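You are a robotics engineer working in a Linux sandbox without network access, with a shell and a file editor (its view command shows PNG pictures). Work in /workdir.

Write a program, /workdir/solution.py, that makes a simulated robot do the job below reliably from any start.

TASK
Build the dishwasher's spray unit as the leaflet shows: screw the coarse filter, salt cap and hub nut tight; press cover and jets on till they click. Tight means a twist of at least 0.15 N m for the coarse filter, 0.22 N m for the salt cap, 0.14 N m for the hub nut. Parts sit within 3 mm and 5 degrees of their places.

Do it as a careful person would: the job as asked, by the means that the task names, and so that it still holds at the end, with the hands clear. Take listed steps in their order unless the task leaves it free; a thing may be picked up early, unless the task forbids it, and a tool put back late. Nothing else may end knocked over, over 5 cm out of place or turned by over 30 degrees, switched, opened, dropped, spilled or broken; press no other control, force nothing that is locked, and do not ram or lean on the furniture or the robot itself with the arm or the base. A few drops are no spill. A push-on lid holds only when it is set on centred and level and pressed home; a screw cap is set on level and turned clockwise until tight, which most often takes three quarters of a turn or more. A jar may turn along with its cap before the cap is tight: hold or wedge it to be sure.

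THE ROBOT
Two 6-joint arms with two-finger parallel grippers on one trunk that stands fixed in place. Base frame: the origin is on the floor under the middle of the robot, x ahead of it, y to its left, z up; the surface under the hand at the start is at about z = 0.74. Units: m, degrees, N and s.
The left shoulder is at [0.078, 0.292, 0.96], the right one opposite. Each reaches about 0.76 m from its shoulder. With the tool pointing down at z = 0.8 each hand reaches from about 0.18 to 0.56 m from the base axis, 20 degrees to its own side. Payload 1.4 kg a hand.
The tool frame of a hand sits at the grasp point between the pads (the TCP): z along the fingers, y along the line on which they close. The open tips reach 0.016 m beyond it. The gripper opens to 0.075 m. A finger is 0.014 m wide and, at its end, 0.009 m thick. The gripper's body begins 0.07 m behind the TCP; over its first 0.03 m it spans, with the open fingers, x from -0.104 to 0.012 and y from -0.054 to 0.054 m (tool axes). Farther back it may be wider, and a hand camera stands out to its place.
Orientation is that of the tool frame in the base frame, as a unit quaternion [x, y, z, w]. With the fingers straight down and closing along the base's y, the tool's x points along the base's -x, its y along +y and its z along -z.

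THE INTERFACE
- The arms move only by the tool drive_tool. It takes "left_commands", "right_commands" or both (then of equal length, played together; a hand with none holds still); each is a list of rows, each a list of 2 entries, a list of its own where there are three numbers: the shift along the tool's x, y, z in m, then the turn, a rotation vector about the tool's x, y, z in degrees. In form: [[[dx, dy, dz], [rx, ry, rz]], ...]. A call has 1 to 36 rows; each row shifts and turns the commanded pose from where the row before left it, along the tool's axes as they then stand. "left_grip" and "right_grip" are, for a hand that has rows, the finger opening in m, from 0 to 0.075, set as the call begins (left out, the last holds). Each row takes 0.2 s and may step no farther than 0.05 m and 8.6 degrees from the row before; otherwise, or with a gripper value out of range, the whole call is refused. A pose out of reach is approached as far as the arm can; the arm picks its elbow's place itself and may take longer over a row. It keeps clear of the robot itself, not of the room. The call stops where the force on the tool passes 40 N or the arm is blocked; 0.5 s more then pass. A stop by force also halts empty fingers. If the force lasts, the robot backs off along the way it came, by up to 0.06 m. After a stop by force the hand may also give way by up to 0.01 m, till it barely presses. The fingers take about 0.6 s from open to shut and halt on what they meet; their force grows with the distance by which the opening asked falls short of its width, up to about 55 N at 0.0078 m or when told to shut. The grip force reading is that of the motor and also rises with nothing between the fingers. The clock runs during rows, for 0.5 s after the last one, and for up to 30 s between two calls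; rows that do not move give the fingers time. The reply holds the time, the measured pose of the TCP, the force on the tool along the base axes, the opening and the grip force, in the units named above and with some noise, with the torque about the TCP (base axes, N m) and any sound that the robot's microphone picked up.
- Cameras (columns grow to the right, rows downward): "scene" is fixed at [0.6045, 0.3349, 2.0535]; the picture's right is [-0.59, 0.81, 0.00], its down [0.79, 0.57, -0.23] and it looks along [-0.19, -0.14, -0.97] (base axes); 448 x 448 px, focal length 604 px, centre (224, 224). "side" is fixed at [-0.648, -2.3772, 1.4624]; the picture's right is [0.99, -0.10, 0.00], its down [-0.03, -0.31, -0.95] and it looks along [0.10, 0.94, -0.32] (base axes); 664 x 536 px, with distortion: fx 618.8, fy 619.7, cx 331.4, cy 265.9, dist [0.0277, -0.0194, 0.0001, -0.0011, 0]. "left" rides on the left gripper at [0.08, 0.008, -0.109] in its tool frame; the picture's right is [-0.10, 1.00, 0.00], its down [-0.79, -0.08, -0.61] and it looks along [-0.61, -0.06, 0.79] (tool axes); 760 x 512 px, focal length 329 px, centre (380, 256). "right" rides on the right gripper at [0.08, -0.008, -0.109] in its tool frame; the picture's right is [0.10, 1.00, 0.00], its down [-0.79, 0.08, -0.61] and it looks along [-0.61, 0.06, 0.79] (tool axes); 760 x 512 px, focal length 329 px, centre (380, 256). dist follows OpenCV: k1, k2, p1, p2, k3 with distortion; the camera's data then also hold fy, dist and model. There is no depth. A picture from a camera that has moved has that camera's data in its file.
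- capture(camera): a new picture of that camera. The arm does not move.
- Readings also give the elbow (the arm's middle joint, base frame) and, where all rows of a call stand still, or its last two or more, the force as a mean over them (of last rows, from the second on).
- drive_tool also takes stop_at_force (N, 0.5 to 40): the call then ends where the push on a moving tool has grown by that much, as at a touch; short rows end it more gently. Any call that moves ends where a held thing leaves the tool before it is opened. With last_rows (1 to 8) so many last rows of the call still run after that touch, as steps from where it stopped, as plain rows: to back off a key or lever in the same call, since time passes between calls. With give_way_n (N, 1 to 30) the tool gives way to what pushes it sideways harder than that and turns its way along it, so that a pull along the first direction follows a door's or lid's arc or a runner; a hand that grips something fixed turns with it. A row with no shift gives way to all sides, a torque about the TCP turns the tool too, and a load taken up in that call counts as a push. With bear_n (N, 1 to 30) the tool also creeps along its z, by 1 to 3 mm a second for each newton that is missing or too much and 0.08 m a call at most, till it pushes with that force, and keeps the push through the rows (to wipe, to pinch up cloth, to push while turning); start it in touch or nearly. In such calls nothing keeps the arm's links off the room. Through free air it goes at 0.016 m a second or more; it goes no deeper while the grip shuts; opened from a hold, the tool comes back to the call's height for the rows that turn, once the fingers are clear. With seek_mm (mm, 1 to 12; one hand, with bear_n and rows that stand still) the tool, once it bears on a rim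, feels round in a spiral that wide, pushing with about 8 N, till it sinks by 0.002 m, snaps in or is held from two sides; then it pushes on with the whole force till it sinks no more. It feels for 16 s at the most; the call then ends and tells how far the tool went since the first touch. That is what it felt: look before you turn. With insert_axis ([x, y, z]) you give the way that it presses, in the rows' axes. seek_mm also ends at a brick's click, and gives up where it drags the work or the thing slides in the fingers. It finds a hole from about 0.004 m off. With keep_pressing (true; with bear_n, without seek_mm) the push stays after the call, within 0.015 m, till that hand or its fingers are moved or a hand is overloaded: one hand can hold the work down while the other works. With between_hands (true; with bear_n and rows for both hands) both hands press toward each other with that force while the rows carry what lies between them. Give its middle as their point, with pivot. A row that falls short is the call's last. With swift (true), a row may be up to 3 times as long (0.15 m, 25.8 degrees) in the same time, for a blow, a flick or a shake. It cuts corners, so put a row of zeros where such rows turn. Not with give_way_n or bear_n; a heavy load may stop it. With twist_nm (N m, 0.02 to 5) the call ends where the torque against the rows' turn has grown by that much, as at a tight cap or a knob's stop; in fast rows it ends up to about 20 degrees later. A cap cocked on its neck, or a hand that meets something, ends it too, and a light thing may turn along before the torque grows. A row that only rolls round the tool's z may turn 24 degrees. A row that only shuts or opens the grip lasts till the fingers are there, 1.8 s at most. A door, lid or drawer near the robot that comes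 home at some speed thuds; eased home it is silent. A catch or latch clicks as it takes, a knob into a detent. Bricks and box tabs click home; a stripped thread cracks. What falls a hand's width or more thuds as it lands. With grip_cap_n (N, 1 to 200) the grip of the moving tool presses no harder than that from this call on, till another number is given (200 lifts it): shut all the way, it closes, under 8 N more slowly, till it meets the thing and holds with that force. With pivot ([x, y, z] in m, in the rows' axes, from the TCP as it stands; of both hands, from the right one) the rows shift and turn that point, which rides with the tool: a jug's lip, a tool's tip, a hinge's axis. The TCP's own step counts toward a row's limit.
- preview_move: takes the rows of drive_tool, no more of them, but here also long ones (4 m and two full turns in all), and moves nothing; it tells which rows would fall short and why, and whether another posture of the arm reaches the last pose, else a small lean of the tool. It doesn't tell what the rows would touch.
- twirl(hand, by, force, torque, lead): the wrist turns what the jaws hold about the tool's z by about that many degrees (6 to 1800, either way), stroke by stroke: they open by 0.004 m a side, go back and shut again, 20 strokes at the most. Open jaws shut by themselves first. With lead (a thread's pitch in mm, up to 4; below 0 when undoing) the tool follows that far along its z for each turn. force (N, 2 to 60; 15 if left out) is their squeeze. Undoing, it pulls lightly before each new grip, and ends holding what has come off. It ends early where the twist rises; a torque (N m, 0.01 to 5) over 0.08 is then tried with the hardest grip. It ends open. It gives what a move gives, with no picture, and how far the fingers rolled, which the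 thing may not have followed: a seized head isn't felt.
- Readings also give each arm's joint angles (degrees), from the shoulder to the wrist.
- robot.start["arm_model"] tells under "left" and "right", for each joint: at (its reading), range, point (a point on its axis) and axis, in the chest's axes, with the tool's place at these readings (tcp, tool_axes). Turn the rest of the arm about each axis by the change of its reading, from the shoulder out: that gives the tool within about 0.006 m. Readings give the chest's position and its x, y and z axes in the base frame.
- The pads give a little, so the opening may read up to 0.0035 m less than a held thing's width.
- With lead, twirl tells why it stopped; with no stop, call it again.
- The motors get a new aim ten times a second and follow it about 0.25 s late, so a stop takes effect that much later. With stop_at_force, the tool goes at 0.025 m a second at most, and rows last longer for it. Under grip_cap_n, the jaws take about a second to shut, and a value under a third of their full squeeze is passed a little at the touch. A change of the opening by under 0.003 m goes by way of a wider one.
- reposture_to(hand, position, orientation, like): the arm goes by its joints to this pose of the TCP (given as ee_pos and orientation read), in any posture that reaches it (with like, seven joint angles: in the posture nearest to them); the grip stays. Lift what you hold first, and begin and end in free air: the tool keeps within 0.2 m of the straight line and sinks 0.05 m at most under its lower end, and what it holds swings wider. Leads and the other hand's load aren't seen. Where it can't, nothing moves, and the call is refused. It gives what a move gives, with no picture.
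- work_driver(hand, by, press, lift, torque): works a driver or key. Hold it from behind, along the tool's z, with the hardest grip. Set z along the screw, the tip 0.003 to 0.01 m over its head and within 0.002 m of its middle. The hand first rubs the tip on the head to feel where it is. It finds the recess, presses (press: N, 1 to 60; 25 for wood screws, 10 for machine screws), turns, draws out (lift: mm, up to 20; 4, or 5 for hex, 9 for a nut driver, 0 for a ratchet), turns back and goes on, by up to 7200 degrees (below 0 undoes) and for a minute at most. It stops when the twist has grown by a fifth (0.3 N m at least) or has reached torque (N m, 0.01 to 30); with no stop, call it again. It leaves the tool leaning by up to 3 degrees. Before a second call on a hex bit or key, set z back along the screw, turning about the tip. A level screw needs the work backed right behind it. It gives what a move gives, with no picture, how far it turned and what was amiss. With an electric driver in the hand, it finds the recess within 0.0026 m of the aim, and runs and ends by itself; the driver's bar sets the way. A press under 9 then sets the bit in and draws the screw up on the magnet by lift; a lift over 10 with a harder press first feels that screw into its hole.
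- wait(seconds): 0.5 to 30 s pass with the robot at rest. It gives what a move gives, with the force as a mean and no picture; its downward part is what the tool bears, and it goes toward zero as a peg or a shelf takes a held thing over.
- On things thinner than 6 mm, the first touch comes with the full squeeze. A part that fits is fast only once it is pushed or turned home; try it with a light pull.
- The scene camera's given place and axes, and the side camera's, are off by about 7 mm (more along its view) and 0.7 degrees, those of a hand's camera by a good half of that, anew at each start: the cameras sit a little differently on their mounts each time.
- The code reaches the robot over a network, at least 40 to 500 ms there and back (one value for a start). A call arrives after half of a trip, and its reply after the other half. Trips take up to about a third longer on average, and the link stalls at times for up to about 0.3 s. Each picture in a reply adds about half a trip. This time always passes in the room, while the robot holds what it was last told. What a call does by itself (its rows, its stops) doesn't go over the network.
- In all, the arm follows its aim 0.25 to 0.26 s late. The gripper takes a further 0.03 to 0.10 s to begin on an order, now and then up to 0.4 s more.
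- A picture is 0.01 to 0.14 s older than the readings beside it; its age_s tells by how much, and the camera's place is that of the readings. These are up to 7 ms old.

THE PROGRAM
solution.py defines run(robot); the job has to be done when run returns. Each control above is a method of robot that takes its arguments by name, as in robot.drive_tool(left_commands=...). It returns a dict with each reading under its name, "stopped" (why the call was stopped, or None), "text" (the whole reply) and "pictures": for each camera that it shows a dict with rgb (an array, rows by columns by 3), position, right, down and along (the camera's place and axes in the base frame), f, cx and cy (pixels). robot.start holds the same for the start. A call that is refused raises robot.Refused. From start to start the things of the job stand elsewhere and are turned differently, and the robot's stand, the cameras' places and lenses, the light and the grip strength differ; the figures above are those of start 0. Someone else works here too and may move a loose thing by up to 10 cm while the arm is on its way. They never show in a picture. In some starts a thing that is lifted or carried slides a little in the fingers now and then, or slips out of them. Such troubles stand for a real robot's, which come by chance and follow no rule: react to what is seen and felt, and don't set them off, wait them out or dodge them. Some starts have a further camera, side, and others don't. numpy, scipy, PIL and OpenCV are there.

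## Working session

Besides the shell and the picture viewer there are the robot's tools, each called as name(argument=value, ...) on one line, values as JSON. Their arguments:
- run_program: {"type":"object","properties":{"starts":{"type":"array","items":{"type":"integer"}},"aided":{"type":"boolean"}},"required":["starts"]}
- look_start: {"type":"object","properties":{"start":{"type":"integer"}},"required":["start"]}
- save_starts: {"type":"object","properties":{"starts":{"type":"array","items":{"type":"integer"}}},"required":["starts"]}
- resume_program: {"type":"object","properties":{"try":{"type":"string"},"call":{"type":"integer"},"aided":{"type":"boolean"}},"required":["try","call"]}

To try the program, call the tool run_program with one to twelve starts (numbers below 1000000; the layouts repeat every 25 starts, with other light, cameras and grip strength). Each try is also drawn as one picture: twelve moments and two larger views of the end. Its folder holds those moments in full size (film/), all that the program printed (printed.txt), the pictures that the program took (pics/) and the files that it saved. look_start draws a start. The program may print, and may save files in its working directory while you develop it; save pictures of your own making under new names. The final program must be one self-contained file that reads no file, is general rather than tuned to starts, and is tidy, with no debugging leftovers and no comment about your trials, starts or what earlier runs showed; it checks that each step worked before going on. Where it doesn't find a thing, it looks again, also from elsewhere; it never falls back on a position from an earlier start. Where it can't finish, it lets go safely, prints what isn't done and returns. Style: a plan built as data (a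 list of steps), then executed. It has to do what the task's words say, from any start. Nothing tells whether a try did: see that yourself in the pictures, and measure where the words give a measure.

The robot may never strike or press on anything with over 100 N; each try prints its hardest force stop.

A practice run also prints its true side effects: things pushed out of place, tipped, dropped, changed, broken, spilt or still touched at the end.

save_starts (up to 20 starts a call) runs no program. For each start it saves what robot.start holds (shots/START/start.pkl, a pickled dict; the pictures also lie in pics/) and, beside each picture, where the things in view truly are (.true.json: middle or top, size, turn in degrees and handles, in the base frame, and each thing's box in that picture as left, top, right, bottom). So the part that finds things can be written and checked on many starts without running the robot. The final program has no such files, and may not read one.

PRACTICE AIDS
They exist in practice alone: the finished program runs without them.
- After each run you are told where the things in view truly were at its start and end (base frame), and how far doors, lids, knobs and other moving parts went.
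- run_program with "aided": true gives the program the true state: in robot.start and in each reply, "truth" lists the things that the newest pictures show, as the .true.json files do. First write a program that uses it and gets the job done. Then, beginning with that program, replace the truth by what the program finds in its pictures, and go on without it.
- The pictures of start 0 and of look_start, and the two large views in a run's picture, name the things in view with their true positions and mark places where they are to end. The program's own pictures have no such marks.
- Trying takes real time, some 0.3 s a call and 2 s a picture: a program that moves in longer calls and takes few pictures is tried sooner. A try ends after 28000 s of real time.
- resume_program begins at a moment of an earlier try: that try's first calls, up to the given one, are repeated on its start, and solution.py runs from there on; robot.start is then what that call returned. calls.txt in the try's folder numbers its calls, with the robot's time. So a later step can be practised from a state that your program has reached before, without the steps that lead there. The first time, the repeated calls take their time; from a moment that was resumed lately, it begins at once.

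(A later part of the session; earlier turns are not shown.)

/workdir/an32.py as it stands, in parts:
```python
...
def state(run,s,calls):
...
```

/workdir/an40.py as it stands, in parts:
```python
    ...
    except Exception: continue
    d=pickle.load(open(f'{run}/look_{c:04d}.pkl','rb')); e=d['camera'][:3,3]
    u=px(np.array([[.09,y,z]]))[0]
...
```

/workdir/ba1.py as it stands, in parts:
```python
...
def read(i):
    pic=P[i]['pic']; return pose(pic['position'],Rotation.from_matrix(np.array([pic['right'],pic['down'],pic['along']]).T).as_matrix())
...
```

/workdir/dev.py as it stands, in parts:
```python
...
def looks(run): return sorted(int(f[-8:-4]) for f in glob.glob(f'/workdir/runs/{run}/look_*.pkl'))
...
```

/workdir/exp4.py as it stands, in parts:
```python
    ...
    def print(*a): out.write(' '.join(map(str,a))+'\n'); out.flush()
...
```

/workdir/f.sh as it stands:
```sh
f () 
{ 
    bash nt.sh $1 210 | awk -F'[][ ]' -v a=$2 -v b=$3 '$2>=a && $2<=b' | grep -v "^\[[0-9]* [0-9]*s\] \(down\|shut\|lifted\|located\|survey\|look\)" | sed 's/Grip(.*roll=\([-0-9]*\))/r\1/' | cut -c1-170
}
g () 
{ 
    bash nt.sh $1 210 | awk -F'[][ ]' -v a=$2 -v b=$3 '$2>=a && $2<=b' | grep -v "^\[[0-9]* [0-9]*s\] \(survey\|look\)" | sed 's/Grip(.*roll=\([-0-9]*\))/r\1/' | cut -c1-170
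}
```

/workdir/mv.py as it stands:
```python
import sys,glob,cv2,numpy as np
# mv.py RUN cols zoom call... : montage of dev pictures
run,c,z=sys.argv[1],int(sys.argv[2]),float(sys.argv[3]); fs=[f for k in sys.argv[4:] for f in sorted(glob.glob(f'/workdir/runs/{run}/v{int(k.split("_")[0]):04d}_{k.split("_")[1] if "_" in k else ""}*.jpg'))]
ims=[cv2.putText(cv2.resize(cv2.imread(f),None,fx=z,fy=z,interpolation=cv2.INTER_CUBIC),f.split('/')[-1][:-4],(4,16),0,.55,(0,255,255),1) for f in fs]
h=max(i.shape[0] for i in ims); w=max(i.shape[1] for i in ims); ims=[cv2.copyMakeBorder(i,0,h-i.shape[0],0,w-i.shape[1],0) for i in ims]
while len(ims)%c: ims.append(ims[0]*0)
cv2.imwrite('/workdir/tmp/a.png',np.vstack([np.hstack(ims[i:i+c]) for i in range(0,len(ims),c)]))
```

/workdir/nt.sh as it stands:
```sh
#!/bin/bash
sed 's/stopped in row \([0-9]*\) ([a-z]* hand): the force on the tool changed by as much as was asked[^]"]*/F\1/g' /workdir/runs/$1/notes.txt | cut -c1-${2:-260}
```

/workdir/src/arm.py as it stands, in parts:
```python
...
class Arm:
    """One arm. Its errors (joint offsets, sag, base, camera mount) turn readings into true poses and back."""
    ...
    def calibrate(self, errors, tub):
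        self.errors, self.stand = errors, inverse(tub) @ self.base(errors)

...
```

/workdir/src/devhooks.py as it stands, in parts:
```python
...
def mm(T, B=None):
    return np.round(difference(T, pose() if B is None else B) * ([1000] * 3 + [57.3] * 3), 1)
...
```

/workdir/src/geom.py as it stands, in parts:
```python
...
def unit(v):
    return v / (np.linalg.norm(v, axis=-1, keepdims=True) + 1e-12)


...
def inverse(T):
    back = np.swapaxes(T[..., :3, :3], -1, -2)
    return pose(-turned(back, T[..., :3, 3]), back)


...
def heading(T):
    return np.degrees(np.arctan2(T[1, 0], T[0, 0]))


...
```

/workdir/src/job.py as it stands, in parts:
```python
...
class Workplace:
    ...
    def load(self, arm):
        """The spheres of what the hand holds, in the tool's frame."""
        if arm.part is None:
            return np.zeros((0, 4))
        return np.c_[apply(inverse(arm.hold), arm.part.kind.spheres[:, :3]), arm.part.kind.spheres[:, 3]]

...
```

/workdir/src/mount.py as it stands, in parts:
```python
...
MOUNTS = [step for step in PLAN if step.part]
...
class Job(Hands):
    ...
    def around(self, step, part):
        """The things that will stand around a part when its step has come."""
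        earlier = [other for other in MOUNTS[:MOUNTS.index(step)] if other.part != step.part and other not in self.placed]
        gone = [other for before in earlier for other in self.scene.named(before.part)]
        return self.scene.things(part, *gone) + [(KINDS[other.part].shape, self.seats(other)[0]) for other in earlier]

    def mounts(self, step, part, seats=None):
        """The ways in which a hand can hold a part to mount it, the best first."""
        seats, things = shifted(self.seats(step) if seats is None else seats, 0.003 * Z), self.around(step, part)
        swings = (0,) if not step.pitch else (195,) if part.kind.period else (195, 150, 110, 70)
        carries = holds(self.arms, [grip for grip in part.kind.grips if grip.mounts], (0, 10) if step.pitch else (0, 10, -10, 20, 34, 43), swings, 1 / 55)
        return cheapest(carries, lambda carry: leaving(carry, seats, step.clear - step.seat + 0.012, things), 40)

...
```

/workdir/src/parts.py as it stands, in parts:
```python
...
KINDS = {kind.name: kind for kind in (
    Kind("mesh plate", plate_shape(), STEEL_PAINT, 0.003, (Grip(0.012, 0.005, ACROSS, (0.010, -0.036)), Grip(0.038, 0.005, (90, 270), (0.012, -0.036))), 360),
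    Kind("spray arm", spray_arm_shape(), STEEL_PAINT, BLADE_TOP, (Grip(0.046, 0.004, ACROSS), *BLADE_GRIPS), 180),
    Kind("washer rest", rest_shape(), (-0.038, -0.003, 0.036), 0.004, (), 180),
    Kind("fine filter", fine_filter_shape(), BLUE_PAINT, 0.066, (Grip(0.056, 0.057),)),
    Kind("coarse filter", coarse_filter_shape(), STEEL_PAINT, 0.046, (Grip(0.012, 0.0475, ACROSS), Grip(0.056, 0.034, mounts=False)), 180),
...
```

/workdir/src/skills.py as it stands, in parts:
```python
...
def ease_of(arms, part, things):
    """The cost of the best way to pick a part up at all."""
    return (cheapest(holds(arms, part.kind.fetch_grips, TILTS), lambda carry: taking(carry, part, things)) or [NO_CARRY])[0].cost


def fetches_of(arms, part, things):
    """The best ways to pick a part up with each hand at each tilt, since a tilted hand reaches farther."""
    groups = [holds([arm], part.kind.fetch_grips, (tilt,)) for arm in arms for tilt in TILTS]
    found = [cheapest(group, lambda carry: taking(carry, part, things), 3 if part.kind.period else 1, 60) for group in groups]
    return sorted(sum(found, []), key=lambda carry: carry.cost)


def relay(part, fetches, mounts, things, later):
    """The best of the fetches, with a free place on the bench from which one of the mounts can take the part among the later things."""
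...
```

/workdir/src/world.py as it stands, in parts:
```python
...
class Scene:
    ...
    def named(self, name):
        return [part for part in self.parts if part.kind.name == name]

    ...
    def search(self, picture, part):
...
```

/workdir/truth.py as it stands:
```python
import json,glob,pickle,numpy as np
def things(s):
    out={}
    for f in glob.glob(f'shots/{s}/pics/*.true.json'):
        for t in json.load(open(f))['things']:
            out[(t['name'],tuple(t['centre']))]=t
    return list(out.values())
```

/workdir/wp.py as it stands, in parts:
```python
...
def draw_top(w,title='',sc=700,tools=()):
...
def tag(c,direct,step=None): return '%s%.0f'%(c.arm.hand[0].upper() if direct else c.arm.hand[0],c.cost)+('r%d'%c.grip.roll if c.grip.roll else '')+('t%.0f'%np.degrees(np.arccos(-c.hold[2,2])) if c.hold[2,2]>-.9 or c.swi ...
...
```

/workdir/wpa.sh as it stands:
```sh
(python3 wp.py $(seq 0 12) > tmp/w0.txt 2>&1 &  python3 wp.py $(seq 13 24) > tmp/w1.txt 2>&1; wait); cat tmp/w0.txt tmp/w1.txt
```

```bash
cd /workdir; bash wpa.sh
```

```text
0 23s mesh:L11 [ >fine:l7 RAKE [-93.  42.] [[-108.0, 43.0], [-111.0, 43.0], [-111.0, 193.0], [-68.0, 218.0]]  ] >coarse:l9t28 >salt:r10 salt:L4s150 >orange:r10
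1 9s [ ] >coarse:l8 salt:R8t10s150 >white:r8
2 9s [ ] >coarse:r6a >salt:r9 salt:L4s150
3 19s >pump:r11 [ >orange:r9 ] >fine:r13t43 >fine:l12t39 >coarse:l21r-7 salt:R8t10s150 >bearing:r15 >spray:l16t34P >hub:r9 >orange:r6
4 35s >mesh:l19 mesh:L14 [ >fine:r8 >fine:l3 RAKE [-97.  55.] [[-111.0, 56.0], [-111.0, 56.0], [-111.0, 191.0], [-68.0, 216.0]]  >fine:l2 RAKE [-106.  -15.] [[-111.0, -15.0], [-111.0, -15.0], [-111.0, -120.0], [-86.0, -163.0]]  ] coarse:L6t10 salt:R6t10s150 >white:r12 >white:r12
5 16s >pump:l21r-15 [ >orange:r41 ] >fine:r12 coarse:L7t10 salt:R6t10s150 >hub:r7
6 18s mesh:L10 [ >fine:l9 RAKE [-101.   55.] [[-111.0, 55.0], [-111.0, 55.0], [-111.0, 190.0], [-68.0, 215.0]]  ] >coarse:r9 salt:R6t10s150
7 16s drain:R11 >pump:l17t39 [ >white:r8 ] >fine:r17t39 coarse:L6t10 salt:R8t10s150 >hub:r7 >orange:r7 >white:r12t34
8 19s >pump:r8 [ >white:l19a ] >fine:l10t34 >coarse:r9 salt:L5s150 >bearing:r11 >spray:l14P >hub:r11t28
9 15s [ ] >coarse:r12t34 >salt:r12t28 salt:L4s150 >bearing:r12 >spray:l14t28P >orange:r10
10 19s >pump:r17 mesh:L10 [ >fine:l15 RAKE [-127.   39.] [[-112.0, 39.0], [-111.0, 39.0], [-111.0, 204.0], [-68.0, 229.0]]  ] >coarse:r10 salt:R6s70 hub:R6t10
11 15s drain:R11 [ ] >fine:l11t34 >coarse:r13t28 >salt:r14t28 salt:L4s150 >spray:l12P >orange:r10 >white:r9
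12 20s drain:R11 >pump:r19t34 >mesh:l11 [ ] >coarse:r10t28 >salt:r11t28 salt:L4s150 >spray:l14P >hub:r7 >orange:l13t34 >white:r7
13 14s >mesh:l9 [ >white:l12 ] >salt:r7 salt:L4s150 >hub:r7
14 12s pump:L12 [ ] >coarse:l13t39 >salt:r12t34 salt:L4s150 >hub:r7 >orange:r13 >white:r8
15 14s >pump:l15t34 [ ] fine:L12 >coarse:r9a salt:R8s70 >hub:r8 >orange:r9 >white:r7
16 15s >drain:r17t39 >pump:r25r15t43 pump:R27t34 [ >salt:l12 ] >fine:l14t43 coarse:L6t10 salt:L5t10 >bearing:r12 >spray:l15t34P >hub:r8
17 18s >mesh:l11 [ ] >fine:l11t34 >coarse:l6 salt:L4s150 >bearing:r12 >spray:l13P >hub:r7 >orange:r13a
18 14s mesh:L14 [ >orange:l13 ] >coarse:r8 salt:R6s70 hub:R6t10
19 13s >drain:r6 [ ] >coarse:l12t39 >salt:r12 salt:L4s150 >spray:l14t28P
20 22s >pump:r9 mesh:L14 [ >fine:l8t28 RAKE [ 91. -32.] [[106.0, -32.0], [107.0, -32.0], [122.0, -32.0], [147.0, -32.0]]  ] coarse:L7t10 >salt:r12t34 salt:L4s150 >spray:l13P >hub:r7 white:R15
21 9s pump:L13 [ ] >salt:r11t28 salt:L4s150
22 21s >pump:r16 >mesh:l19t39 mesh:L31t34W [ ] >coarse:r11a coarse:R6t10 salt:R6s70 >spray:r24t28P orange:R14
23 19s >mesh:l14 mesh:L10 [ ] >fine:r13t34 >coarse:r12t34 salt:R5s110 >spray:l13P hub:R8t10 >orange:r15a >orange:r10t28 >white:r12
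24 10s [ ] >salt:l8 salt:L4s150 >hub:r11 >orange:r6
```

```bash
cd /workdir; . f.sh; f 033_start16 102 143; f 033_start16 200 258;  f 033_start16 461 545; cat > an41.py <<'E'
from an32 import *
L=[c for c in looks('033_start16') if c<=338]
w,arm=state('033_start16',16,L[-3:])
for s in MOUNTS[:3]: w.placed[s]=w.scene.named(s.part)[0]
step=[s for s in MOUNTS if s.part=='salt cap'][0]; part=w.scene.named('salt cap')[0]
print(mm(part.pose), part.loose)
later=w.around(step,part)
print(ease_of(w.arms,part,later), ease_of(w.arms,part,w.scene.things(part)))
F=fetches_of(w.arms,part,w.scene.things(part)); print([(tag(c,False)) for c in F])
print(relay(part,F,w.mounts(step,part),w.scene.things(part),later).cost)
cv2.imwrite('tmp/a.png',draw_top(w,'16',1100))
w,arm=state('033_start16',16,looks('033_start16')[-3:])
for s in MOUNTS[:6]: w.placed[s]=w.scene.named(s.part)[0]
part=w.scene.named('salt cap')[0]
print(mm(part.pose), ease_of(w.arms,part,w.scene.things(part)),[(tag(c,False)) for c in fetches_of(w.arms,part,w.scene.things(part))], len(w.mounts(step,part)))
E
python3 an41.py
```

```text
[102 249s] ===== drain valve 5.9 left r0 tilt 0 0 [-109.4  -38.2    0.    -0.    -0.  -137.6] [-36.  40.  44.]
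[123 296s] in hand 1.00 43 / 1.00 42 [ 1.1  0.   0.1 -0.1 -0.  -0. ] [ 1.2  0.1  0.  -0.3  0.  -0. ]
[123 296s] base 0.95 175 [-0.   0.5 -0.2 -0.1  0.   0. ]
[124 299s] presented [-0.2 -0.  17.2  0.1  0.  -0.3]
[125 302s] lowered 8 ["F8"] [-3.2 -0.3 14.5  0.2  0.3 -0.5] [-0.5, -0.2, -0.4]
[126 304s] lowered 12 ["F10"] [-5.9  0.1 14.7 -0.2  1.1 -0.6] [-0.6, 0.7, 0.5]
[127 322s] sought ['the left tool went since the first touch: [0.0, -0.0008, 0.0002]'] [-3.2 -0.3 13.7 -1.3 -1.6 -0.6] [-1.9, 0.4, 10.7]
[129 326s] lowered 12 ["F9"] [-7.3  0.3 14.5 -1.3 -0.6 -0.3] [-0.6, 0.3, 0.7]
[130 343s] sought ['the left tool went since the first touch: [-0.0011, 0.0001, 0.0003]'] [-5.1  1.4 14.  -3.3 -4.8 -0.1] [0.0, -1.0, 8.4]
[132 347s] lowered 12 ["F8"] [-7.5  1.1 14.9 -3.6 -4.3 -0.1] [0.0, -0.3, 0.3]
[132 347s] FAILURE lay drain valve it does not go into its fit
[137 360s] in hand 1.00 41 / 1.00 43 [-0.6 -0.   0.5 -0.  -0.5 -0. ] [-1.4 -0.1  1.6  0.  -0.5  0. ]
[139 364s] aside ["F6"] [-0.8 -1.3  0.2 -0.3  0.5 -0.1]
[143 370s] ===== drain valve 5.5 left r0 tilt 0 0 [-110.8  258.7    0.     0.     0.    17.9] [-36.  40.  44.]
[202 477s] ===== pump cover 27.5 right r0 tilt 34 0 [  79.3 -359.7    0.     0.     0.    -6.1] [-36.  40.  58.]
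[223 512s] in hand 1.00 41 / 1.00 41 [-0.5 -0.  -0.7 -0.1 -0.9 -0. ] [ 0.2 -0.1 -1.8 -0.4 -0.9 -0. ]
[223 512s] base 0.64 91 [-0.5 -0.7  0.6 -0.2  0.5 -0. ]
[230 520s] presented [ 0.2 -0.2 10.3 -0.   0.1 -0.1]
[231 521s] lowered 8 ["F2"] [ 0.2  0.3 10.6 -0.   0.1  0. ] [0.2, -1.6, -0.1]
[232 540s] sought ['the right tool went since the first touch: [0.0015, -0.001, -0.0049]'] [ 1.2  3.5  3.1  3.1 -4.7 -1.1] [-1.1, -4.4, 8.1]
[235 544s] lowered 12 ["F7"] [ 1.5  1.9  4.6  2.3 -4.7 -1.8] [1.0, -0.3, 0.1]
[236 548s] pressed 15 ["F13"] [0.3, -0.4, 0.7]
[240 555s] pressed 20 [] [-5.3, -6.9, 1.7]
[241 560s] pressed 25 ["F19"] [-0.2, 0.2, 1.7]
[246 570s] pressed 30 [] [1.1, 3.9, 1.8]
[246 570s] FAILURE press pump cover it does not click
[252 585s] in hand 0.34 15 / 0.50 21 [3.3 0.1 0.5 0.  0.3 0. ] [-3.   2.  -5.   0.1 -3.6  0. ]
[254 589s] aside ["F6"] [ 1.7  0.6  4.8  0.1 -0.1 -0.1]
[258 596s] ===== pump cover 27.5 right r0 tilt 34 0 [  98.7 -339.4    0.     0.     0.     5.9] [-36.  40.  58.]
[461 962s] base 0.89 206 [ 0.3  0.2  0.9 -0.1  0.1  0.3]
[461 962s] mounted 0.80 105 [ 0.8  0.2  0.9  0.1 -0.4  1.1]
[461 962s] ===== salt seal 6.3 right r0 tilt 10 0 [  31.9 -187.9   14.     0.    -0.   -78. ] [  0. -78.  78.]
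[482 999s] in hand 0.98 85 / 0.98 85 [-1.9  0.2  0.2  0.1  0.2 -0. ] [-1.9  0.2  0.3  0.2  0.1 -0. ]
[482 999s] base 0.97 157 [-1.1 -0.  -0.4 -0.1 -0.1  0. ]
[486 1005s] presented [ 0.   0.2 20.4 -0.  -0.  -0. ]
[487 1007s] lowered 8 ["F5"] [-0.1  0.1 15.8 -0.  -0.  -0. ] [-0.9, -1.2, -0.7]
[489 1012s] lowered 12 [] [ 0.   0.6 10.4  1.1 -0.5  0. ] [-3.7, -5.1, 2.1]
[490 1014s] lowered 12 ["F8"] [ 0.2  0.6 11.   1.8 -0.3 -0. ] [1.4, 0.7, 2.1]
[491 1032s] sought ['the right tool went since the first touch: [0.0003, -0.0001, -0.0007]'] [-0.1  1.3  8.7  2.2  0.8  0.5] [-3.5, -7.3, 8.3]
[493 1036s] lowered 12 ["F9"] [ 0.1  0.5 10.3  2.8  0.4  0.2] [0.2, 0.3, 2.0]
[494 1054s] sought ['the right tool went since the first touch: [-0.0003, -0.0009, -0.0008]'] [-0.5  0.3  8.6  6.  -1.   0.8] [1.8, -3.0, 8.0]
[497 1058s] lowered 12 ["F9"] [-0.2  0.7 10.   6.1 -1.3  0.4] [-0.2, -0.7, 1.6]
[497 1058s] FAILURE lay salt seal it does not go into its fit
[503 1079s] in hand 0.45 39 / 0.98 84 [-0.1 -0.1  0.3 -0.  -0.5  0. ] [ -0.9   0.1  -1.1  -0.7 -20.5   0. ]
[505 1086s] aside ["F5"] [-1.1 -0.4 12.1 -0.4  0.3  0.2]
[509 1093s] ===== salt seal 8.7 right r0 tilt 10 0 [ 105.9 -340.4    0.     0.     0.   120.2] [  0. -78.  78.]
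[532 1133s] in hand 0.94 81 / 0.97 84 [-2.3  0.1  0.4 -0.1  0.4  0. ] [-2.5  0.1  0.8 -0.2  0.   0. ]
[532 1133s] base 0.95 148 [-0.6  0.1  0.   0.  -0.1  0. ]
[534 1137s] presented [-0.   0.1 21.   0.2 -0.1  0.2]
[535 1139s] lowered 8 ["F8"] [-2.2 -0.4 19.6  0.2 -0.   0.1] [-1.7, -1.4, -1.3]
[536 1142s] lowered 12 ["F11"] [-0.6  1.2 15.5  0.9 -0.1 -0.2] [-1.4, -2.0, -1.2]
[537 1145s] lowered 12 ["F10"] [-0.3 -0.8 14.2  0.7 -0.1 -0.2] [0.1, -0.4, 0.1]
[539 1150s] lowered 12 [] [-0.2 -0.1  0.   1.2  0.1  0. ] [-3.5, -1.5, 0.4]
[544 1156s] base 0.98 196 [ 0.8 -1.1  0.2  0.1 -0.  -0.1]
[544 1156s] mounted 1.00 43 [-0.3  0.2  1.6  0.2 -0.   0. ]
[544 1156s] FAILURE screw salt cap no hand can bring it to its place
[545 1161s] FAILURE screw salt cap no hand can bring it to its place
[545 1161s] FAILURE screw salt cap no hand can bring it to its place
[545 1161s] FAILURE screw salt cap no hand can bring it to its place
[545 1161s] FAILURE screw salt cap no hand can bring it to its place
[545 1161s] FAILURE screw salt cap no hand can bring it to its place
[122.1  21.7   0.    0.   -0.   -0. ] True
16.561305259971288 9.205002470774541
['l9']
12.469203823159138
[122.1  21.7   0.    0.   -0.   -0. ] 16.533021810144515 ['l17'] 8
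```

```bash
cd /workdir; cat > an41.py <<'E'
from an32 import *
rng=np.random.default_rng(0)
step=[s for s in MOUNTS if s.part=='salt cap'][0]
w,arm=state('033_start16',16,looks('033_start16')[-3:])
for s in MOUNTS[:6]: w.placed[s]=w.scene.named(s.part)[0]
part=w.scene.named('salt cap')[0]
cv2.imwrite('tmp/a.png',draw_top(w,'16',1100))
for k in range(8):
    for a in w.arms: a.calibrate(rng.normal(size=len(Arm.DOUBT))*Arm.DOUBT*(k>0),w.calibration.tub)
    T=w.scene.things(part); F=fetches_of(w.arms,part,T); M=w.mounts(step,part)
    print(k,'%.1f'%ease_of(w.arms,part,T),'%.1f'%ease_of(w.arms,part,[t for t in T if t[0] is not KINDS['mesh plate'].shape]),[(tag(c,False),round(np.degrees(np.arccos(-c.hold[2,2]))),round(heading(c.source@c.hold))) for c in F], len(M), relay(part,F,M,T,T).cost)
E
python3 an41.py
```

```text
0 16.5 16.5 [('l17', 14, 168)] 8 19.796850087402742
1 14.5 14.5 [('l15a', 14, 168), ('l28r-7', 7, -174)] 8 17.47815120237374
2 1000.0 1000.0 [] 4 1000.0
3 15.3 15.3 [('l15a', 14, 168)] 8 18.631944699747862
4 1000.0 1000.0 [] 4 1000.0
5 1000.0 1000.0 [] 5 1000.0
6 13.5 13.5 [('l13r-7', 7, 180), ('l14a', 14, 168)] 8 16.25299781235565
7 15.5 15.5 [('l15a', 14, 168)] 8 18.74221805204477
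```

View /workdir/tmp/a.png

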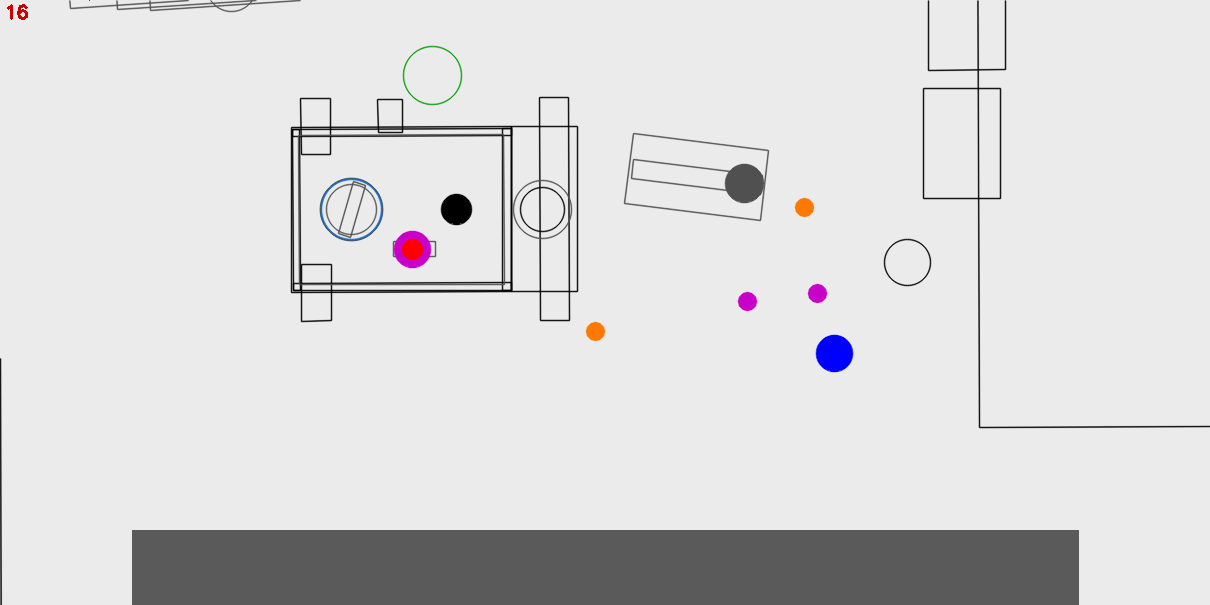

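```bash
cd /workdir; cat > an42.py <<'E'
import re,glob,sys,collections
rows=collections.defaultdict(list)
for run in sorted(glob.glob('runs/0*_start*')):
    if int(run[5:8])<int(sys.argv[1]): continue
    try: L=open(run+'/notes.txt').read().splitlines()
    except: continue
    name=None;cur=None
    for l in L:
        m=re.search(r'===== ([a-z]+ [a-z]+) \S+ (\w).*tilt (\d+)',l)
        if m: name=m[1]; who=m[2]+m[3]
        if 'presented' in l: cur=[run[5:].replace('_start','/'),who]; rows[name].append(cur)
        m=re.search(r'\] (lowered|sought|pressed)',l)
        if m and cur:
            v=re.search(r'\[\s*(-?\d+\.\d*)\s+(-?\d+\.\d*)\s+(-?\d+\.\d*)\s',l)
            cur.append(m[1][0].upper()+('(%.0f,%.0f)%.0f'%tuple(map(float,v.groups())) if v else '')+('!' if re.search('snap|click',l) else ''))
        if 'FAILURE' in l and cur: cur.append('FAIL'); cur=None
for k,v in rows.items():
    if len(sys.argv)>2 and not any(a in k for a in sys.argv[2:]): continue
    print(k)
    for r in v: print('  ',' '.join(r).replace('-0,','0,').replace('-0)','0)'))
E
python3 an42.py 28 valve cover plate filter seal cap washer arm nut
```

```text
Traceback (most recent call last):
  File "/workdir/an42.py", line 11, in <module>
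    if 'presented' in l: cur=[run[5:].replace('_start','/'),who]; rows[name].append(cur)
                                                            ^^^
NameError: name 'who' is not defined
```

```bash
cd /workdir; sed -i 's/name=None;cur=None/name=None;cur=None;who=""/' an42.py; python3 an42.py 26 valve cover plate filter seal cap washer arm nut
```

```text
Traceback (most recent call last):
  File "/workdir/an42.py", line 18, in <module>
    if len(sys.argv)>2 and not any(a in k for a in sys.argv[2:]): continue
                               ~~~^^^^^^^^^^^^^^^^^^^^^^^^^^^^^^
  File "/workdir/an42.py", line 18, in <genexpr>
    if len(sys.argv)>2 and not any(a in k for a in sys.argv[2:]): continue
                                   ^^^^^^
TypeError: argument of type 'NoneType' is not iterable
```

```bash
cd /workdir; sed -i 's/name=None;cur=None/name="";cur=None/' an42.py; python3 an42.py 24 valve cover plate filter seal cap washer arm nut
```

```text
drain valve
   032/10 l0 L(0,0)9 L(0,0)2 L(0,0)2
   032/16 l0 L(-3,-1)14 L(-6,0)14 S(-4,0)13 L(-8,0)14 S(-5,1)14 L(-6,-1)15 FAIL
   032/16 l0 L(0,1)12 L(0,0)11 S(1,1)2 L(1,0)2 FAIL
   032/21 l10 L(2,-1)9 L(0,0)7 L(0,0)0
   032/3 l0 L(-1,0)14 L(-2,-1)2 L(-1,-1)2
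   032/5 l0 L(-1,0)14 L(-1,-1)2 FAIL
   032/9 l10 L(-1,0)12 L(0,-1)3 L(0,0)3
   033/16 l0 L(-3,0)14 L(-6,0)15 S(-3,0)14 L(-7,0)14 S(-5,1)14 L(-8,1)15 FAIL
   033/16 l0 L(0,-1)13 L(-3,0)14 S(1,1)2 L(1,0)2
   033/22 r0 L(-1,-3)13 L(-1,-6)14 S(1,-3)11 L(0,-6)15 S(-2,-5)12 L(-6,-17)14 L(-6,-18)13 FAIL
   033/22 r0 L(0,0)4 L(0,0)4
   033/4 r0 L(0,-2)15 L(0,-2)3 L(0,-1)3
   033/5 l0 L(1,0)13 L(0,0)2 L(-1,0)2 FAIL
pump cover
   032/10 r0 L(0,0)1
   032/21 l10 L(0,0)-1!
   032/3 r20 L(-1,0)2 P
   032/9 l0 L(0,0)1!
   033/16 r34 L(0,0)11 S(1,4)3 L(2,2)5 P P P P FAIL
   033/16 r34 L(1,0)7 L(0,0)1
   033/22 r0 L(0,-1)-0! FAIL
   033/4 l0 L(0,0)0! FAIL
   033/5 l0 L(0,0)-0!
mesh plate
   032/10 l10 L(0,0)1
   032/21 l0 L(1,0)0
   032/3 l0 L(0,1)0
   032/9 l0 L(0,0)0
   033/16 l0 L(1,0)1
   033/22 l34 L(-1,0)20 L(0,1)1
   033/4 l20 L(0,-1)0 FAIL
   033/5 l0 L(0,-1)1
fine filter
   032/10 l0 L(0,0)3 L(0,-1)3
   032/21 l0 L(1,0)6 L(1,0)5
   032/3 l0 L(0,0)6 L(0,0)4 L(-1,0)4 FAIL
   032/9 l0 L(0,0)3 L(0,-1)2
   033/16 l0 L(1,2)6 L(1,0)6
   033/22 r0 L(0,-1)4 L(0,-1)4 FAIL
   033/4 l0 L(0,0)5 L(0,0)5
   033/5 l0 L(0,0)2 L(0,1)3
coarse filter
   032/10 l0 L(0,0)4
   032/21 l0 L(2,0)5
   032/3 l0 L(-1,-1)5
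   032/9 l0 L(1,0)5
   033/16 l10 L(0,-1)5
   033/22 r0 L(-3,0)4
   033/4 l10 L(-1,0)4
   033/5 l0 L(0,0)5
salt seal
   032/10 r0 L(0,-1)4 L(0,-1)3
   032/21 r0 L(1,1)16 L(-1,0)15 L(-1,0)2
   032/3 r0 L(0,1)22 S(3,3)17 L(0,3)20 S(2,3)17 L(0,4)19 FAIL
   032/3 r0 L(-2,-1)18 L(-2,-1)17 L(-1,-2)17 S(0,-1)1 L(-1,-1)1
   032/9 r0 L(0,0)14 L(-1,-1)15 S(0,0)5 L(1,-1)4 L(0,-1)3 L(0,-1)3
   033/16 r10 L(0,0)16 L(0,1)10 L(0,1)11 S(0,1)9 L(0,0)10 S(0,0)9 L(0,1)10 FAIL
   033/16 r10 L(-2,0)20 L(-1,1)16 L(0,-1)14 L(0,0)0 FAIL
   033/22 r0 L(1,-1)3 L(1,-1)3
   033/4 r0 L(-1,1)17 L(-1,1)2 L(0,1)2
   033/5 r0 L(-1,0)17 L(-1,0)10 L(0,0)10 S(0,1)6 L(0,0)7 FAIL
salt cap
   032/10 r10 L(1,2)14 L(-1,0)6
   032/21 l0 L(-1,-1)8
   032/3 r10 L(0,-2)6
   032/9 l0 L(0,-1)7
   033/22 r0 L(0,-1)7
   033/4 r10 L(-1,1)7
bearing washer
   032/10 r0 L(0,-1)1
   032/21 r10 L(0,0)0
   032/3 l10 L(-1,-1)1 FAIL
   032/9 l10 L(0,0)1
   033/2 l10 L(0,0)1
   033/21 r10 L(0,1)36 S(0,2)-2 L(-1,1)-1
   033/22 r0 L(0,0)0
   033/24 l0 L(-1,0)-0
   033/4 r0 L(0,0)2
   033/9 l10 L(0,-1)0 FAIL
spray arm
   032/10 l0 L(-1,0)2
   032/21 l0 L(0,0)0
   032/9 l0 L(0,0)1 FAIL
   033/2 l0 L(0,0)1
   033/21 l0 L(-1,0)1
   033/22 r0 L(0,-1)1
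   033/24 l0 L(0,-1)1
   033/4 l0 L(0,0)1
   033/9 l34 L(0,-1)0
hub nut
   032/10 r0 L(-1,0)11
   032/21 l0 L(0,0)12
   032/9 l0 L(0,-2)12 FAIL
   033/2 l0 L(0,-1)12
   033/21 l0 L(0,0)12
   033/22 r0 L(0,0)12
   033/24 l0 L(0,0)12
   033/4 r0 L(-1,0)13 L(-1,0)13
   033/9 l0 L(0,-1)12
```

```bash
cd /workdir; python3 mv.py 033_start5 2 1.4 391_over 411 ; cp tmp/a.png tmp/b.png; python3 mv.py 033_start16 2 1.4 482_over 503 532_over 544; python3 -c "
import cv2,numpy as np
cv2.imwrite('/workdir/tmp/a.png',np.vstack([cv2.imread('/workdir/tmp/b.png'),cv2.imread('/workdir/tmp/a.png')]))"; ls runs/033_start5/ | grep -v "^v\|^look"; cat runs/033_start5/printed.txt | tail -30 | cut -c1-250
```

```text
calls.txt
film.png
notes.txt
printed.txt
solution.py
Gave up at 'lay salt seal': it does not sit home.
Not done: lay salt seal, screw salt cap, lay bearing washer, lay spray arm, screw hub nut, press orange jet, press orange jet, press white jet, press white jet, align spray arm
```

View /workdir/tmp/a.png

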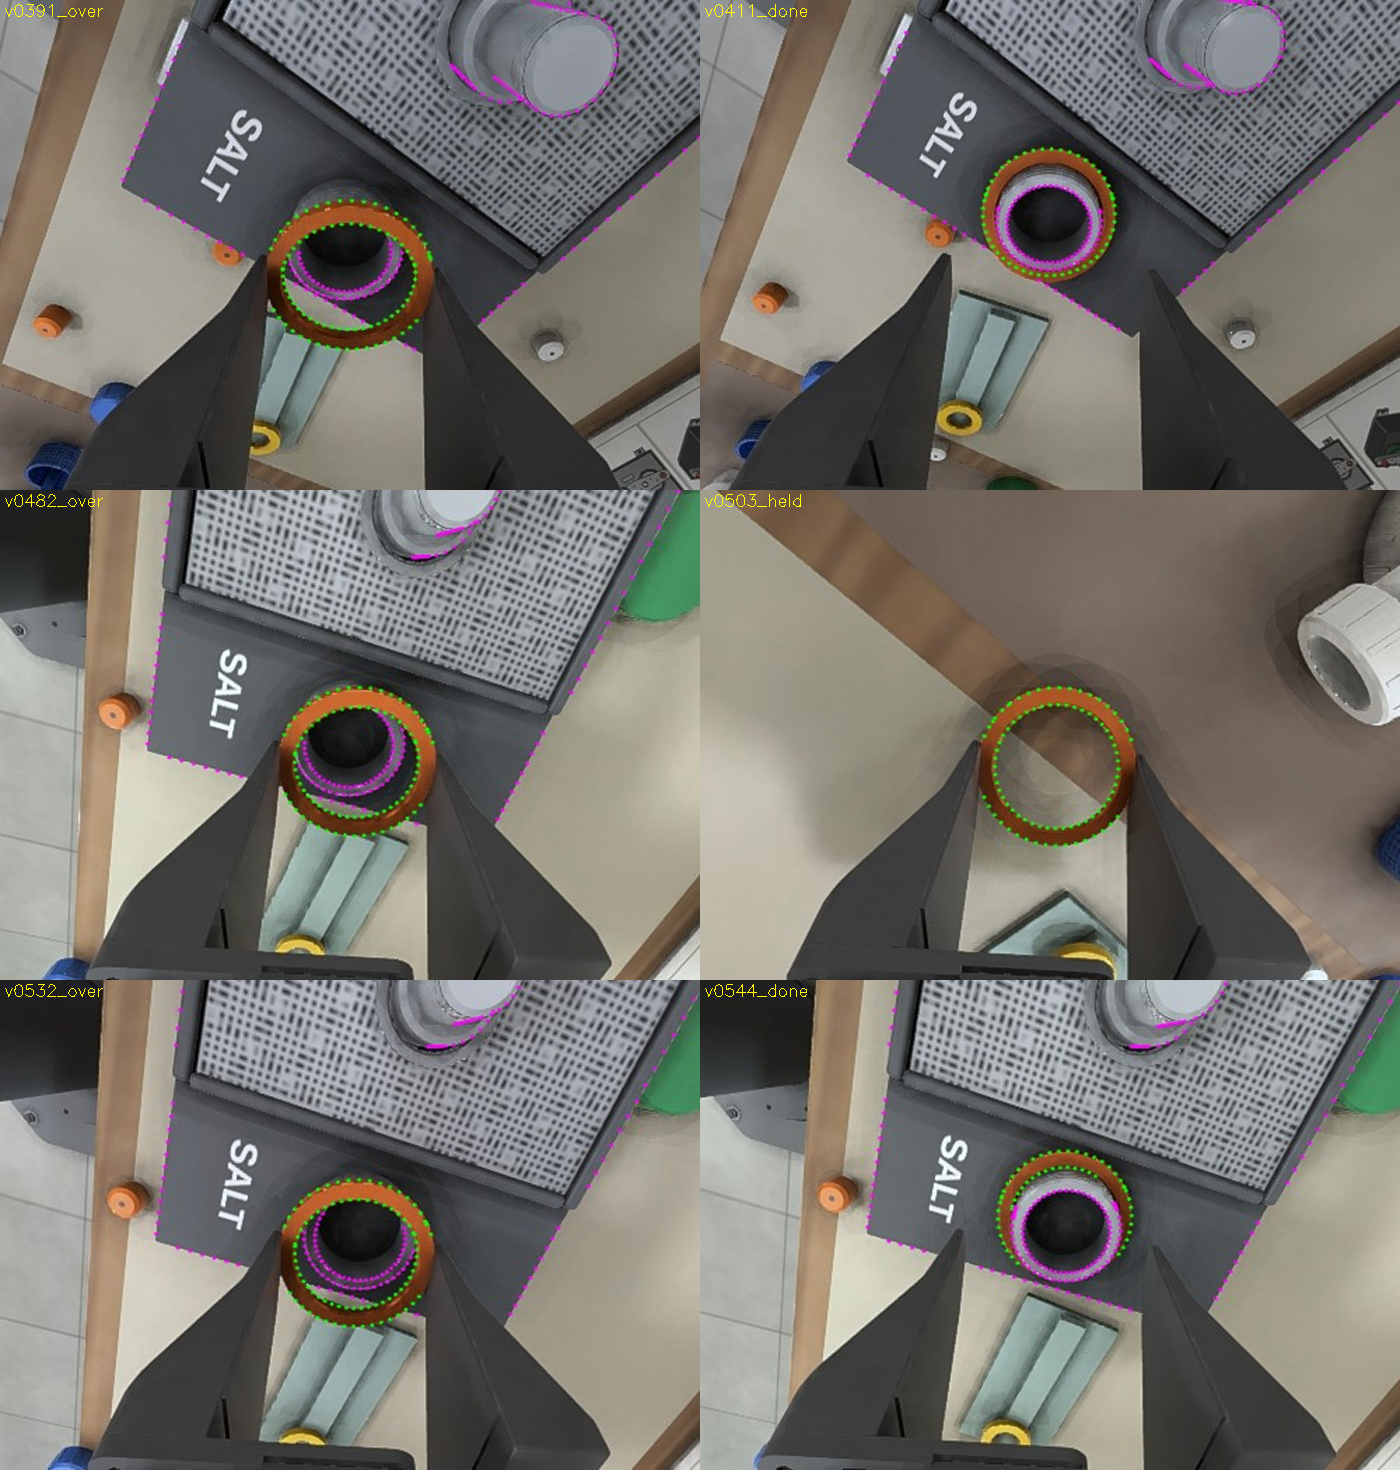

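```bash
cd /workdir; cat > an43.py <<'E'
from dev import *
import re,collections
rows=collections.defaultdict(list)
for run in sorted(glob.glob('runs/0*_start*')):
    if int(run[5:8])<int(sys.argv[1]): continue
    try: L=open(run+'/notes.txt').read().splitlines()
    except: continue
    name='';cur=None;who=''
    for l in L:
        m=re.search(r'===== ([a-z]+ [a-z]+) \S+ (\w).*tilt (\d+)',l)
        if m: name=m[1]; who=m[2]+m[3]
        vec=lambda l:np.array(list(map(float,re.findall(r'\[([-\d\. ]+)\]',l.split('] ',1)[1])[0].split())))
        if 'in hand' in l: c=int(l[1:].split()[0]); ih=vec(l)
        if 'presented' in l:
            try: d=pickle.load(open(f'{run}/look_{c:04d}.pkl','rb'))
            except: cur=None; continue
            T=d['camera']@inverse(d['mount']); x=unit(T[:3,0]*(1,1,0)); y=unit(T[:3,1]*(1,1,0))
            cur=dict(run=run[5:].replace('_start','/'),who=who,x=x,y=y,ih=ih,p=vec(l),L=[]); rows[name].append(cur)
        if re.search(r'\] lowered',l) and cur: cur['L'].append(vec(l))
        if 'FAILURE' in l: cur=None
lim={'drain valve':6,'pump cover':3,'fine filter':10,'coarse filter':7,'salt seal':5,'salt cap':10,'bearing washer':4,'spray arm':4,'hub nut':13,'mesh plate':3}
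for k,v in rows.items():
    if k not in lim: continue
    A=np.array([[r['L'][-1][:3]@r['x'],r['L'][-1][:3]@r['y'],r['L'][-1][2],r['ih'][0],r['ih'][2],*r['L'][-1][:2]] for r in v if r['L'] and r['L'][-1][2]<lim[k]])
    print('%-15s'%k,len(A),'mean',A.mean(0),'sd',A.std(0))
    if k in('salt seal','drain valve'):
        for r in v: print('    ',r['run'],r['who'],'x',r['x'][:2],'inhand',r['ih'][[0,2,4]],' '.join('(%.1f,%.1f)%.0f'%(a[:3]@r['x'],a[:3]@r['y'],a[2]) for a in [r['p']]+r['L']))
E
python3 an43.py 24
```

```text
drain valve     10 mean [ 0.3   0.13  2.11  0.47 -0.05 -0.22 -0.24] sd [0.7  0.5  1.01 1.23 0.46 0.65 0.56]
     032/10 l0 x [-0.31 -0.95] inhand [ 0.3 -0.1  0. ] (-0.5,1.2)18 (-0.1,0.3)9 (-0.3,0.1)2 (0.0,0.1)2
     032/16 l0 x [-0.31 -0.95] inhand [1.8 0.  0.1] (0.1,-0.0)18 (1.6,3.0)14 (1.8,5.6)14 (2.1,7.2)14 (2.3,5.0)15
     032/16 l0 x [-0.31 -0.95] inhand [-1.8 -0.7  0.6] (0.3,0.0)17 (-1.2,-0.0)12 (0.1,-0.1)11 (-0.7,-0.6)2
     032/21 l10 x [-0.5  -0.86] inhand [-0.9 -0.7  1. ] (0.3,-0.1)17 (-0.3,-1.8)9 (-0.2,-0.2)7 (-0.2,-0.3)0
     032/3 l0 x [-0.3  -0.95] inhand [ 2.3  0.3 -0.2] (0.4,0.7)17 (0.6,0.5)14 (1.7,1.3)2 (1.2,1.1)2
     032/5 l0 x [-0.31 -0.95] inhand [ 1.7  0.5 -0.5] (0.3,0.2)18 (0.7,0.5)14 (1.0,0.7)2
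     032/9 l10 x [-0.49 -0.87] inhand [ 2.  -0.   0.3] (-0.3,0.1)18 (0.2,0.7)12 (0.8,-0.1)3 (0.3,0.3)3
     033/16 l0 x [-0.31 -0.95] inhand [ 1.1  0.1 -0. ] (0.1,0.2)17 (1.3,3.0)14 (1.7,5.6)15 (2.0,7.0)14 (1.3,7.5)15
     033/16 l0 x [-0.31 -0.95] inhand [-0.2 -0.4  0.3] (-0.2,0.9)18 (0.7,0.3)13 (0.9,2.5)14 (-0.7,-0.4)2
     033/22 r0 x [-0.31 -0.95] inhand [-0.  -0.1  0. ] (-0.4,0.1)18 (2.8,0.0)13 (5.6,-0.9)14 (5.6,-1.3)15 (17.8,0.4)14 (18.8,0.1)13
     033/22 r0 x [-0.31 -0.95] inhand [ 0.3 -0.1  0.1] (0.1,-0.1)17 (0.3,-0.2)4 (0.0,0.1)4
     033/4 r0 x [-0.31 -0.95] inhand [ 0.9  0.8 -0.9] (0.3,-0.3)17 (1.5,-0.2)15 (1.6,-0.1)3 (1.4,-0.1)3
     033/5 l0 x [-0.31 -0.95] inhand [ 0.1 -0.1  0.2] (-0.2,-0.2)17 (-0.3,-0.5)13 (0.2,0.3)2 (0.6,0.4)2
pump cover      8 mean [ 0.02 -0.07  0.4   0.25 -0.39  0.07 -0.31] sd [0.57 0.21 0.79 0.83 0.43 0.43 0.3 ]
mesh plate      8 mean [ 0.08 -0.16  0.53 -0.46  0.15  0.47 -0.16] sd [0.61 0.83 0.16 0.63 0.31 0.54 0.74]
fine filter     8 mean [-0.31 -0.07  4.07 -0.01  0.14  0.28 -0.03] sd [0.48 0.56 1.32 0.83 0.5  0.38 0.66]
coarse filter   8 mean [-0.01 -0.2   4.61  0.65 -0.67 -0.04 -0.28] sd [1.01 1.02 0.4  1.72 0.5  1.34 0.49]
salt seal       7 mean [-0.01 -0.48  2.03 -0.61 -0.17 -0.27 -0.6 ] sd [0.85 0.64 1.14 1.15 0.47 0.6  0.75]
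     032/10 r0 x [-0. -1.] inhand [-1.8 -0.5 -2.2] (-0.1,0.1)21 (1.3,0.1)4 (1.1,0.2)3
     032/21 r0 x [-0.5   0.87] inhand [-1.1 -0.6 -2. ] (-0.2,-0.1)20 (0.3,0.9)16 (0.3,-0.9)15 (0.3,-0.7)2
     032/3 r0 x [-0.41  0.91] inhand [-1.4  0.  -0.2] (1.0,0.4)21 (0.8,0.8)22 (2.2,1.4)20 (3.5,1.9)19
     032/3 r0 x [-0.41  0.91] inhand [ 0.1  0.1 -0.4] (0.1,-0.3)21 (-0.6,-1.9)18 (-0.1,-1.8)17 (-0.9,-1.7)17 (-0.6,-1.5)1
     032/9 r0 x [-0.4   0.91] inhand [-0.8 -0.8  0.2] (-0.5,0.8)22 (-0.1,0.4)14 (-0.5,-1.1)15 (-1.5,0.1)4 (-1.3,-0.3)3 (-1.2,-0.7)3
     033/16 r10 x [-0.21  0.98] inhand [-1.9  0.2  0.2] (0.2,0.0)20 (0.1,-0.1)16 (0.6,0.1)10 (0.5,0.3)11 (0.5,0.2)10 (0.7,-0.1)10
     033/16 r10 x [-0.21  0.98] inhand [-2.3  0.4  0.4] (0.1,0.0)21 (0.1,-2.2)20 (1.3,-0.3)16 (-0.7,-0.5)14 (-0.1,-0.2)0
     033/22 r0 x [-0.01 -1.  ] inhand [ 1.1 -0.3  0.5] (0.2,0.2)21 (1.2,-1.3)3 (1.2,-1.0)3
     033/4 r0 x [-0.01 -1.  ] inhand [0.5 0.5 1.1] (0.1,-0.1)21 (-0.6,1.3)17 (-1.3,1.0)2 (-0.8,0.5)2
     033/5 r0 x [-0.5   0.87] inhand [-0.3 -0.3 -1. ] (0.0,0.0)21 (-0.1,-0.9)17 (0.0,-0.7)10 (-0.1,-0.4)10 (-0.2,-0.0)7
salt cap        6 mean [ 0.15  0.07  6.77  0.73 -0.62 -0.42 -0.58] sd [0.79 0.89 0.46 0.31 0.25 0.49 0.83]
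bearing washer  10 mean [ 0.31 -0.2   0.59 -0.27  0.09 -0.32 -0.3 ] sd [0.49 0.72 0.69 0.76 0.36 0.43 0.72]
spray arm       9 mean [-0.07 -0.03  0.72  0.2   0.31 -0.03 -0.27] sd [0.53 0.45 0.31 0.87 0.44 0.45 0.46]
hub nut         8 mean [ 0.56  0.13 11.9   0.59  0.39 -0.25 -0.62] sd [0.66 0.32 0.52 1.18 0.32 0.32 0.56]
```

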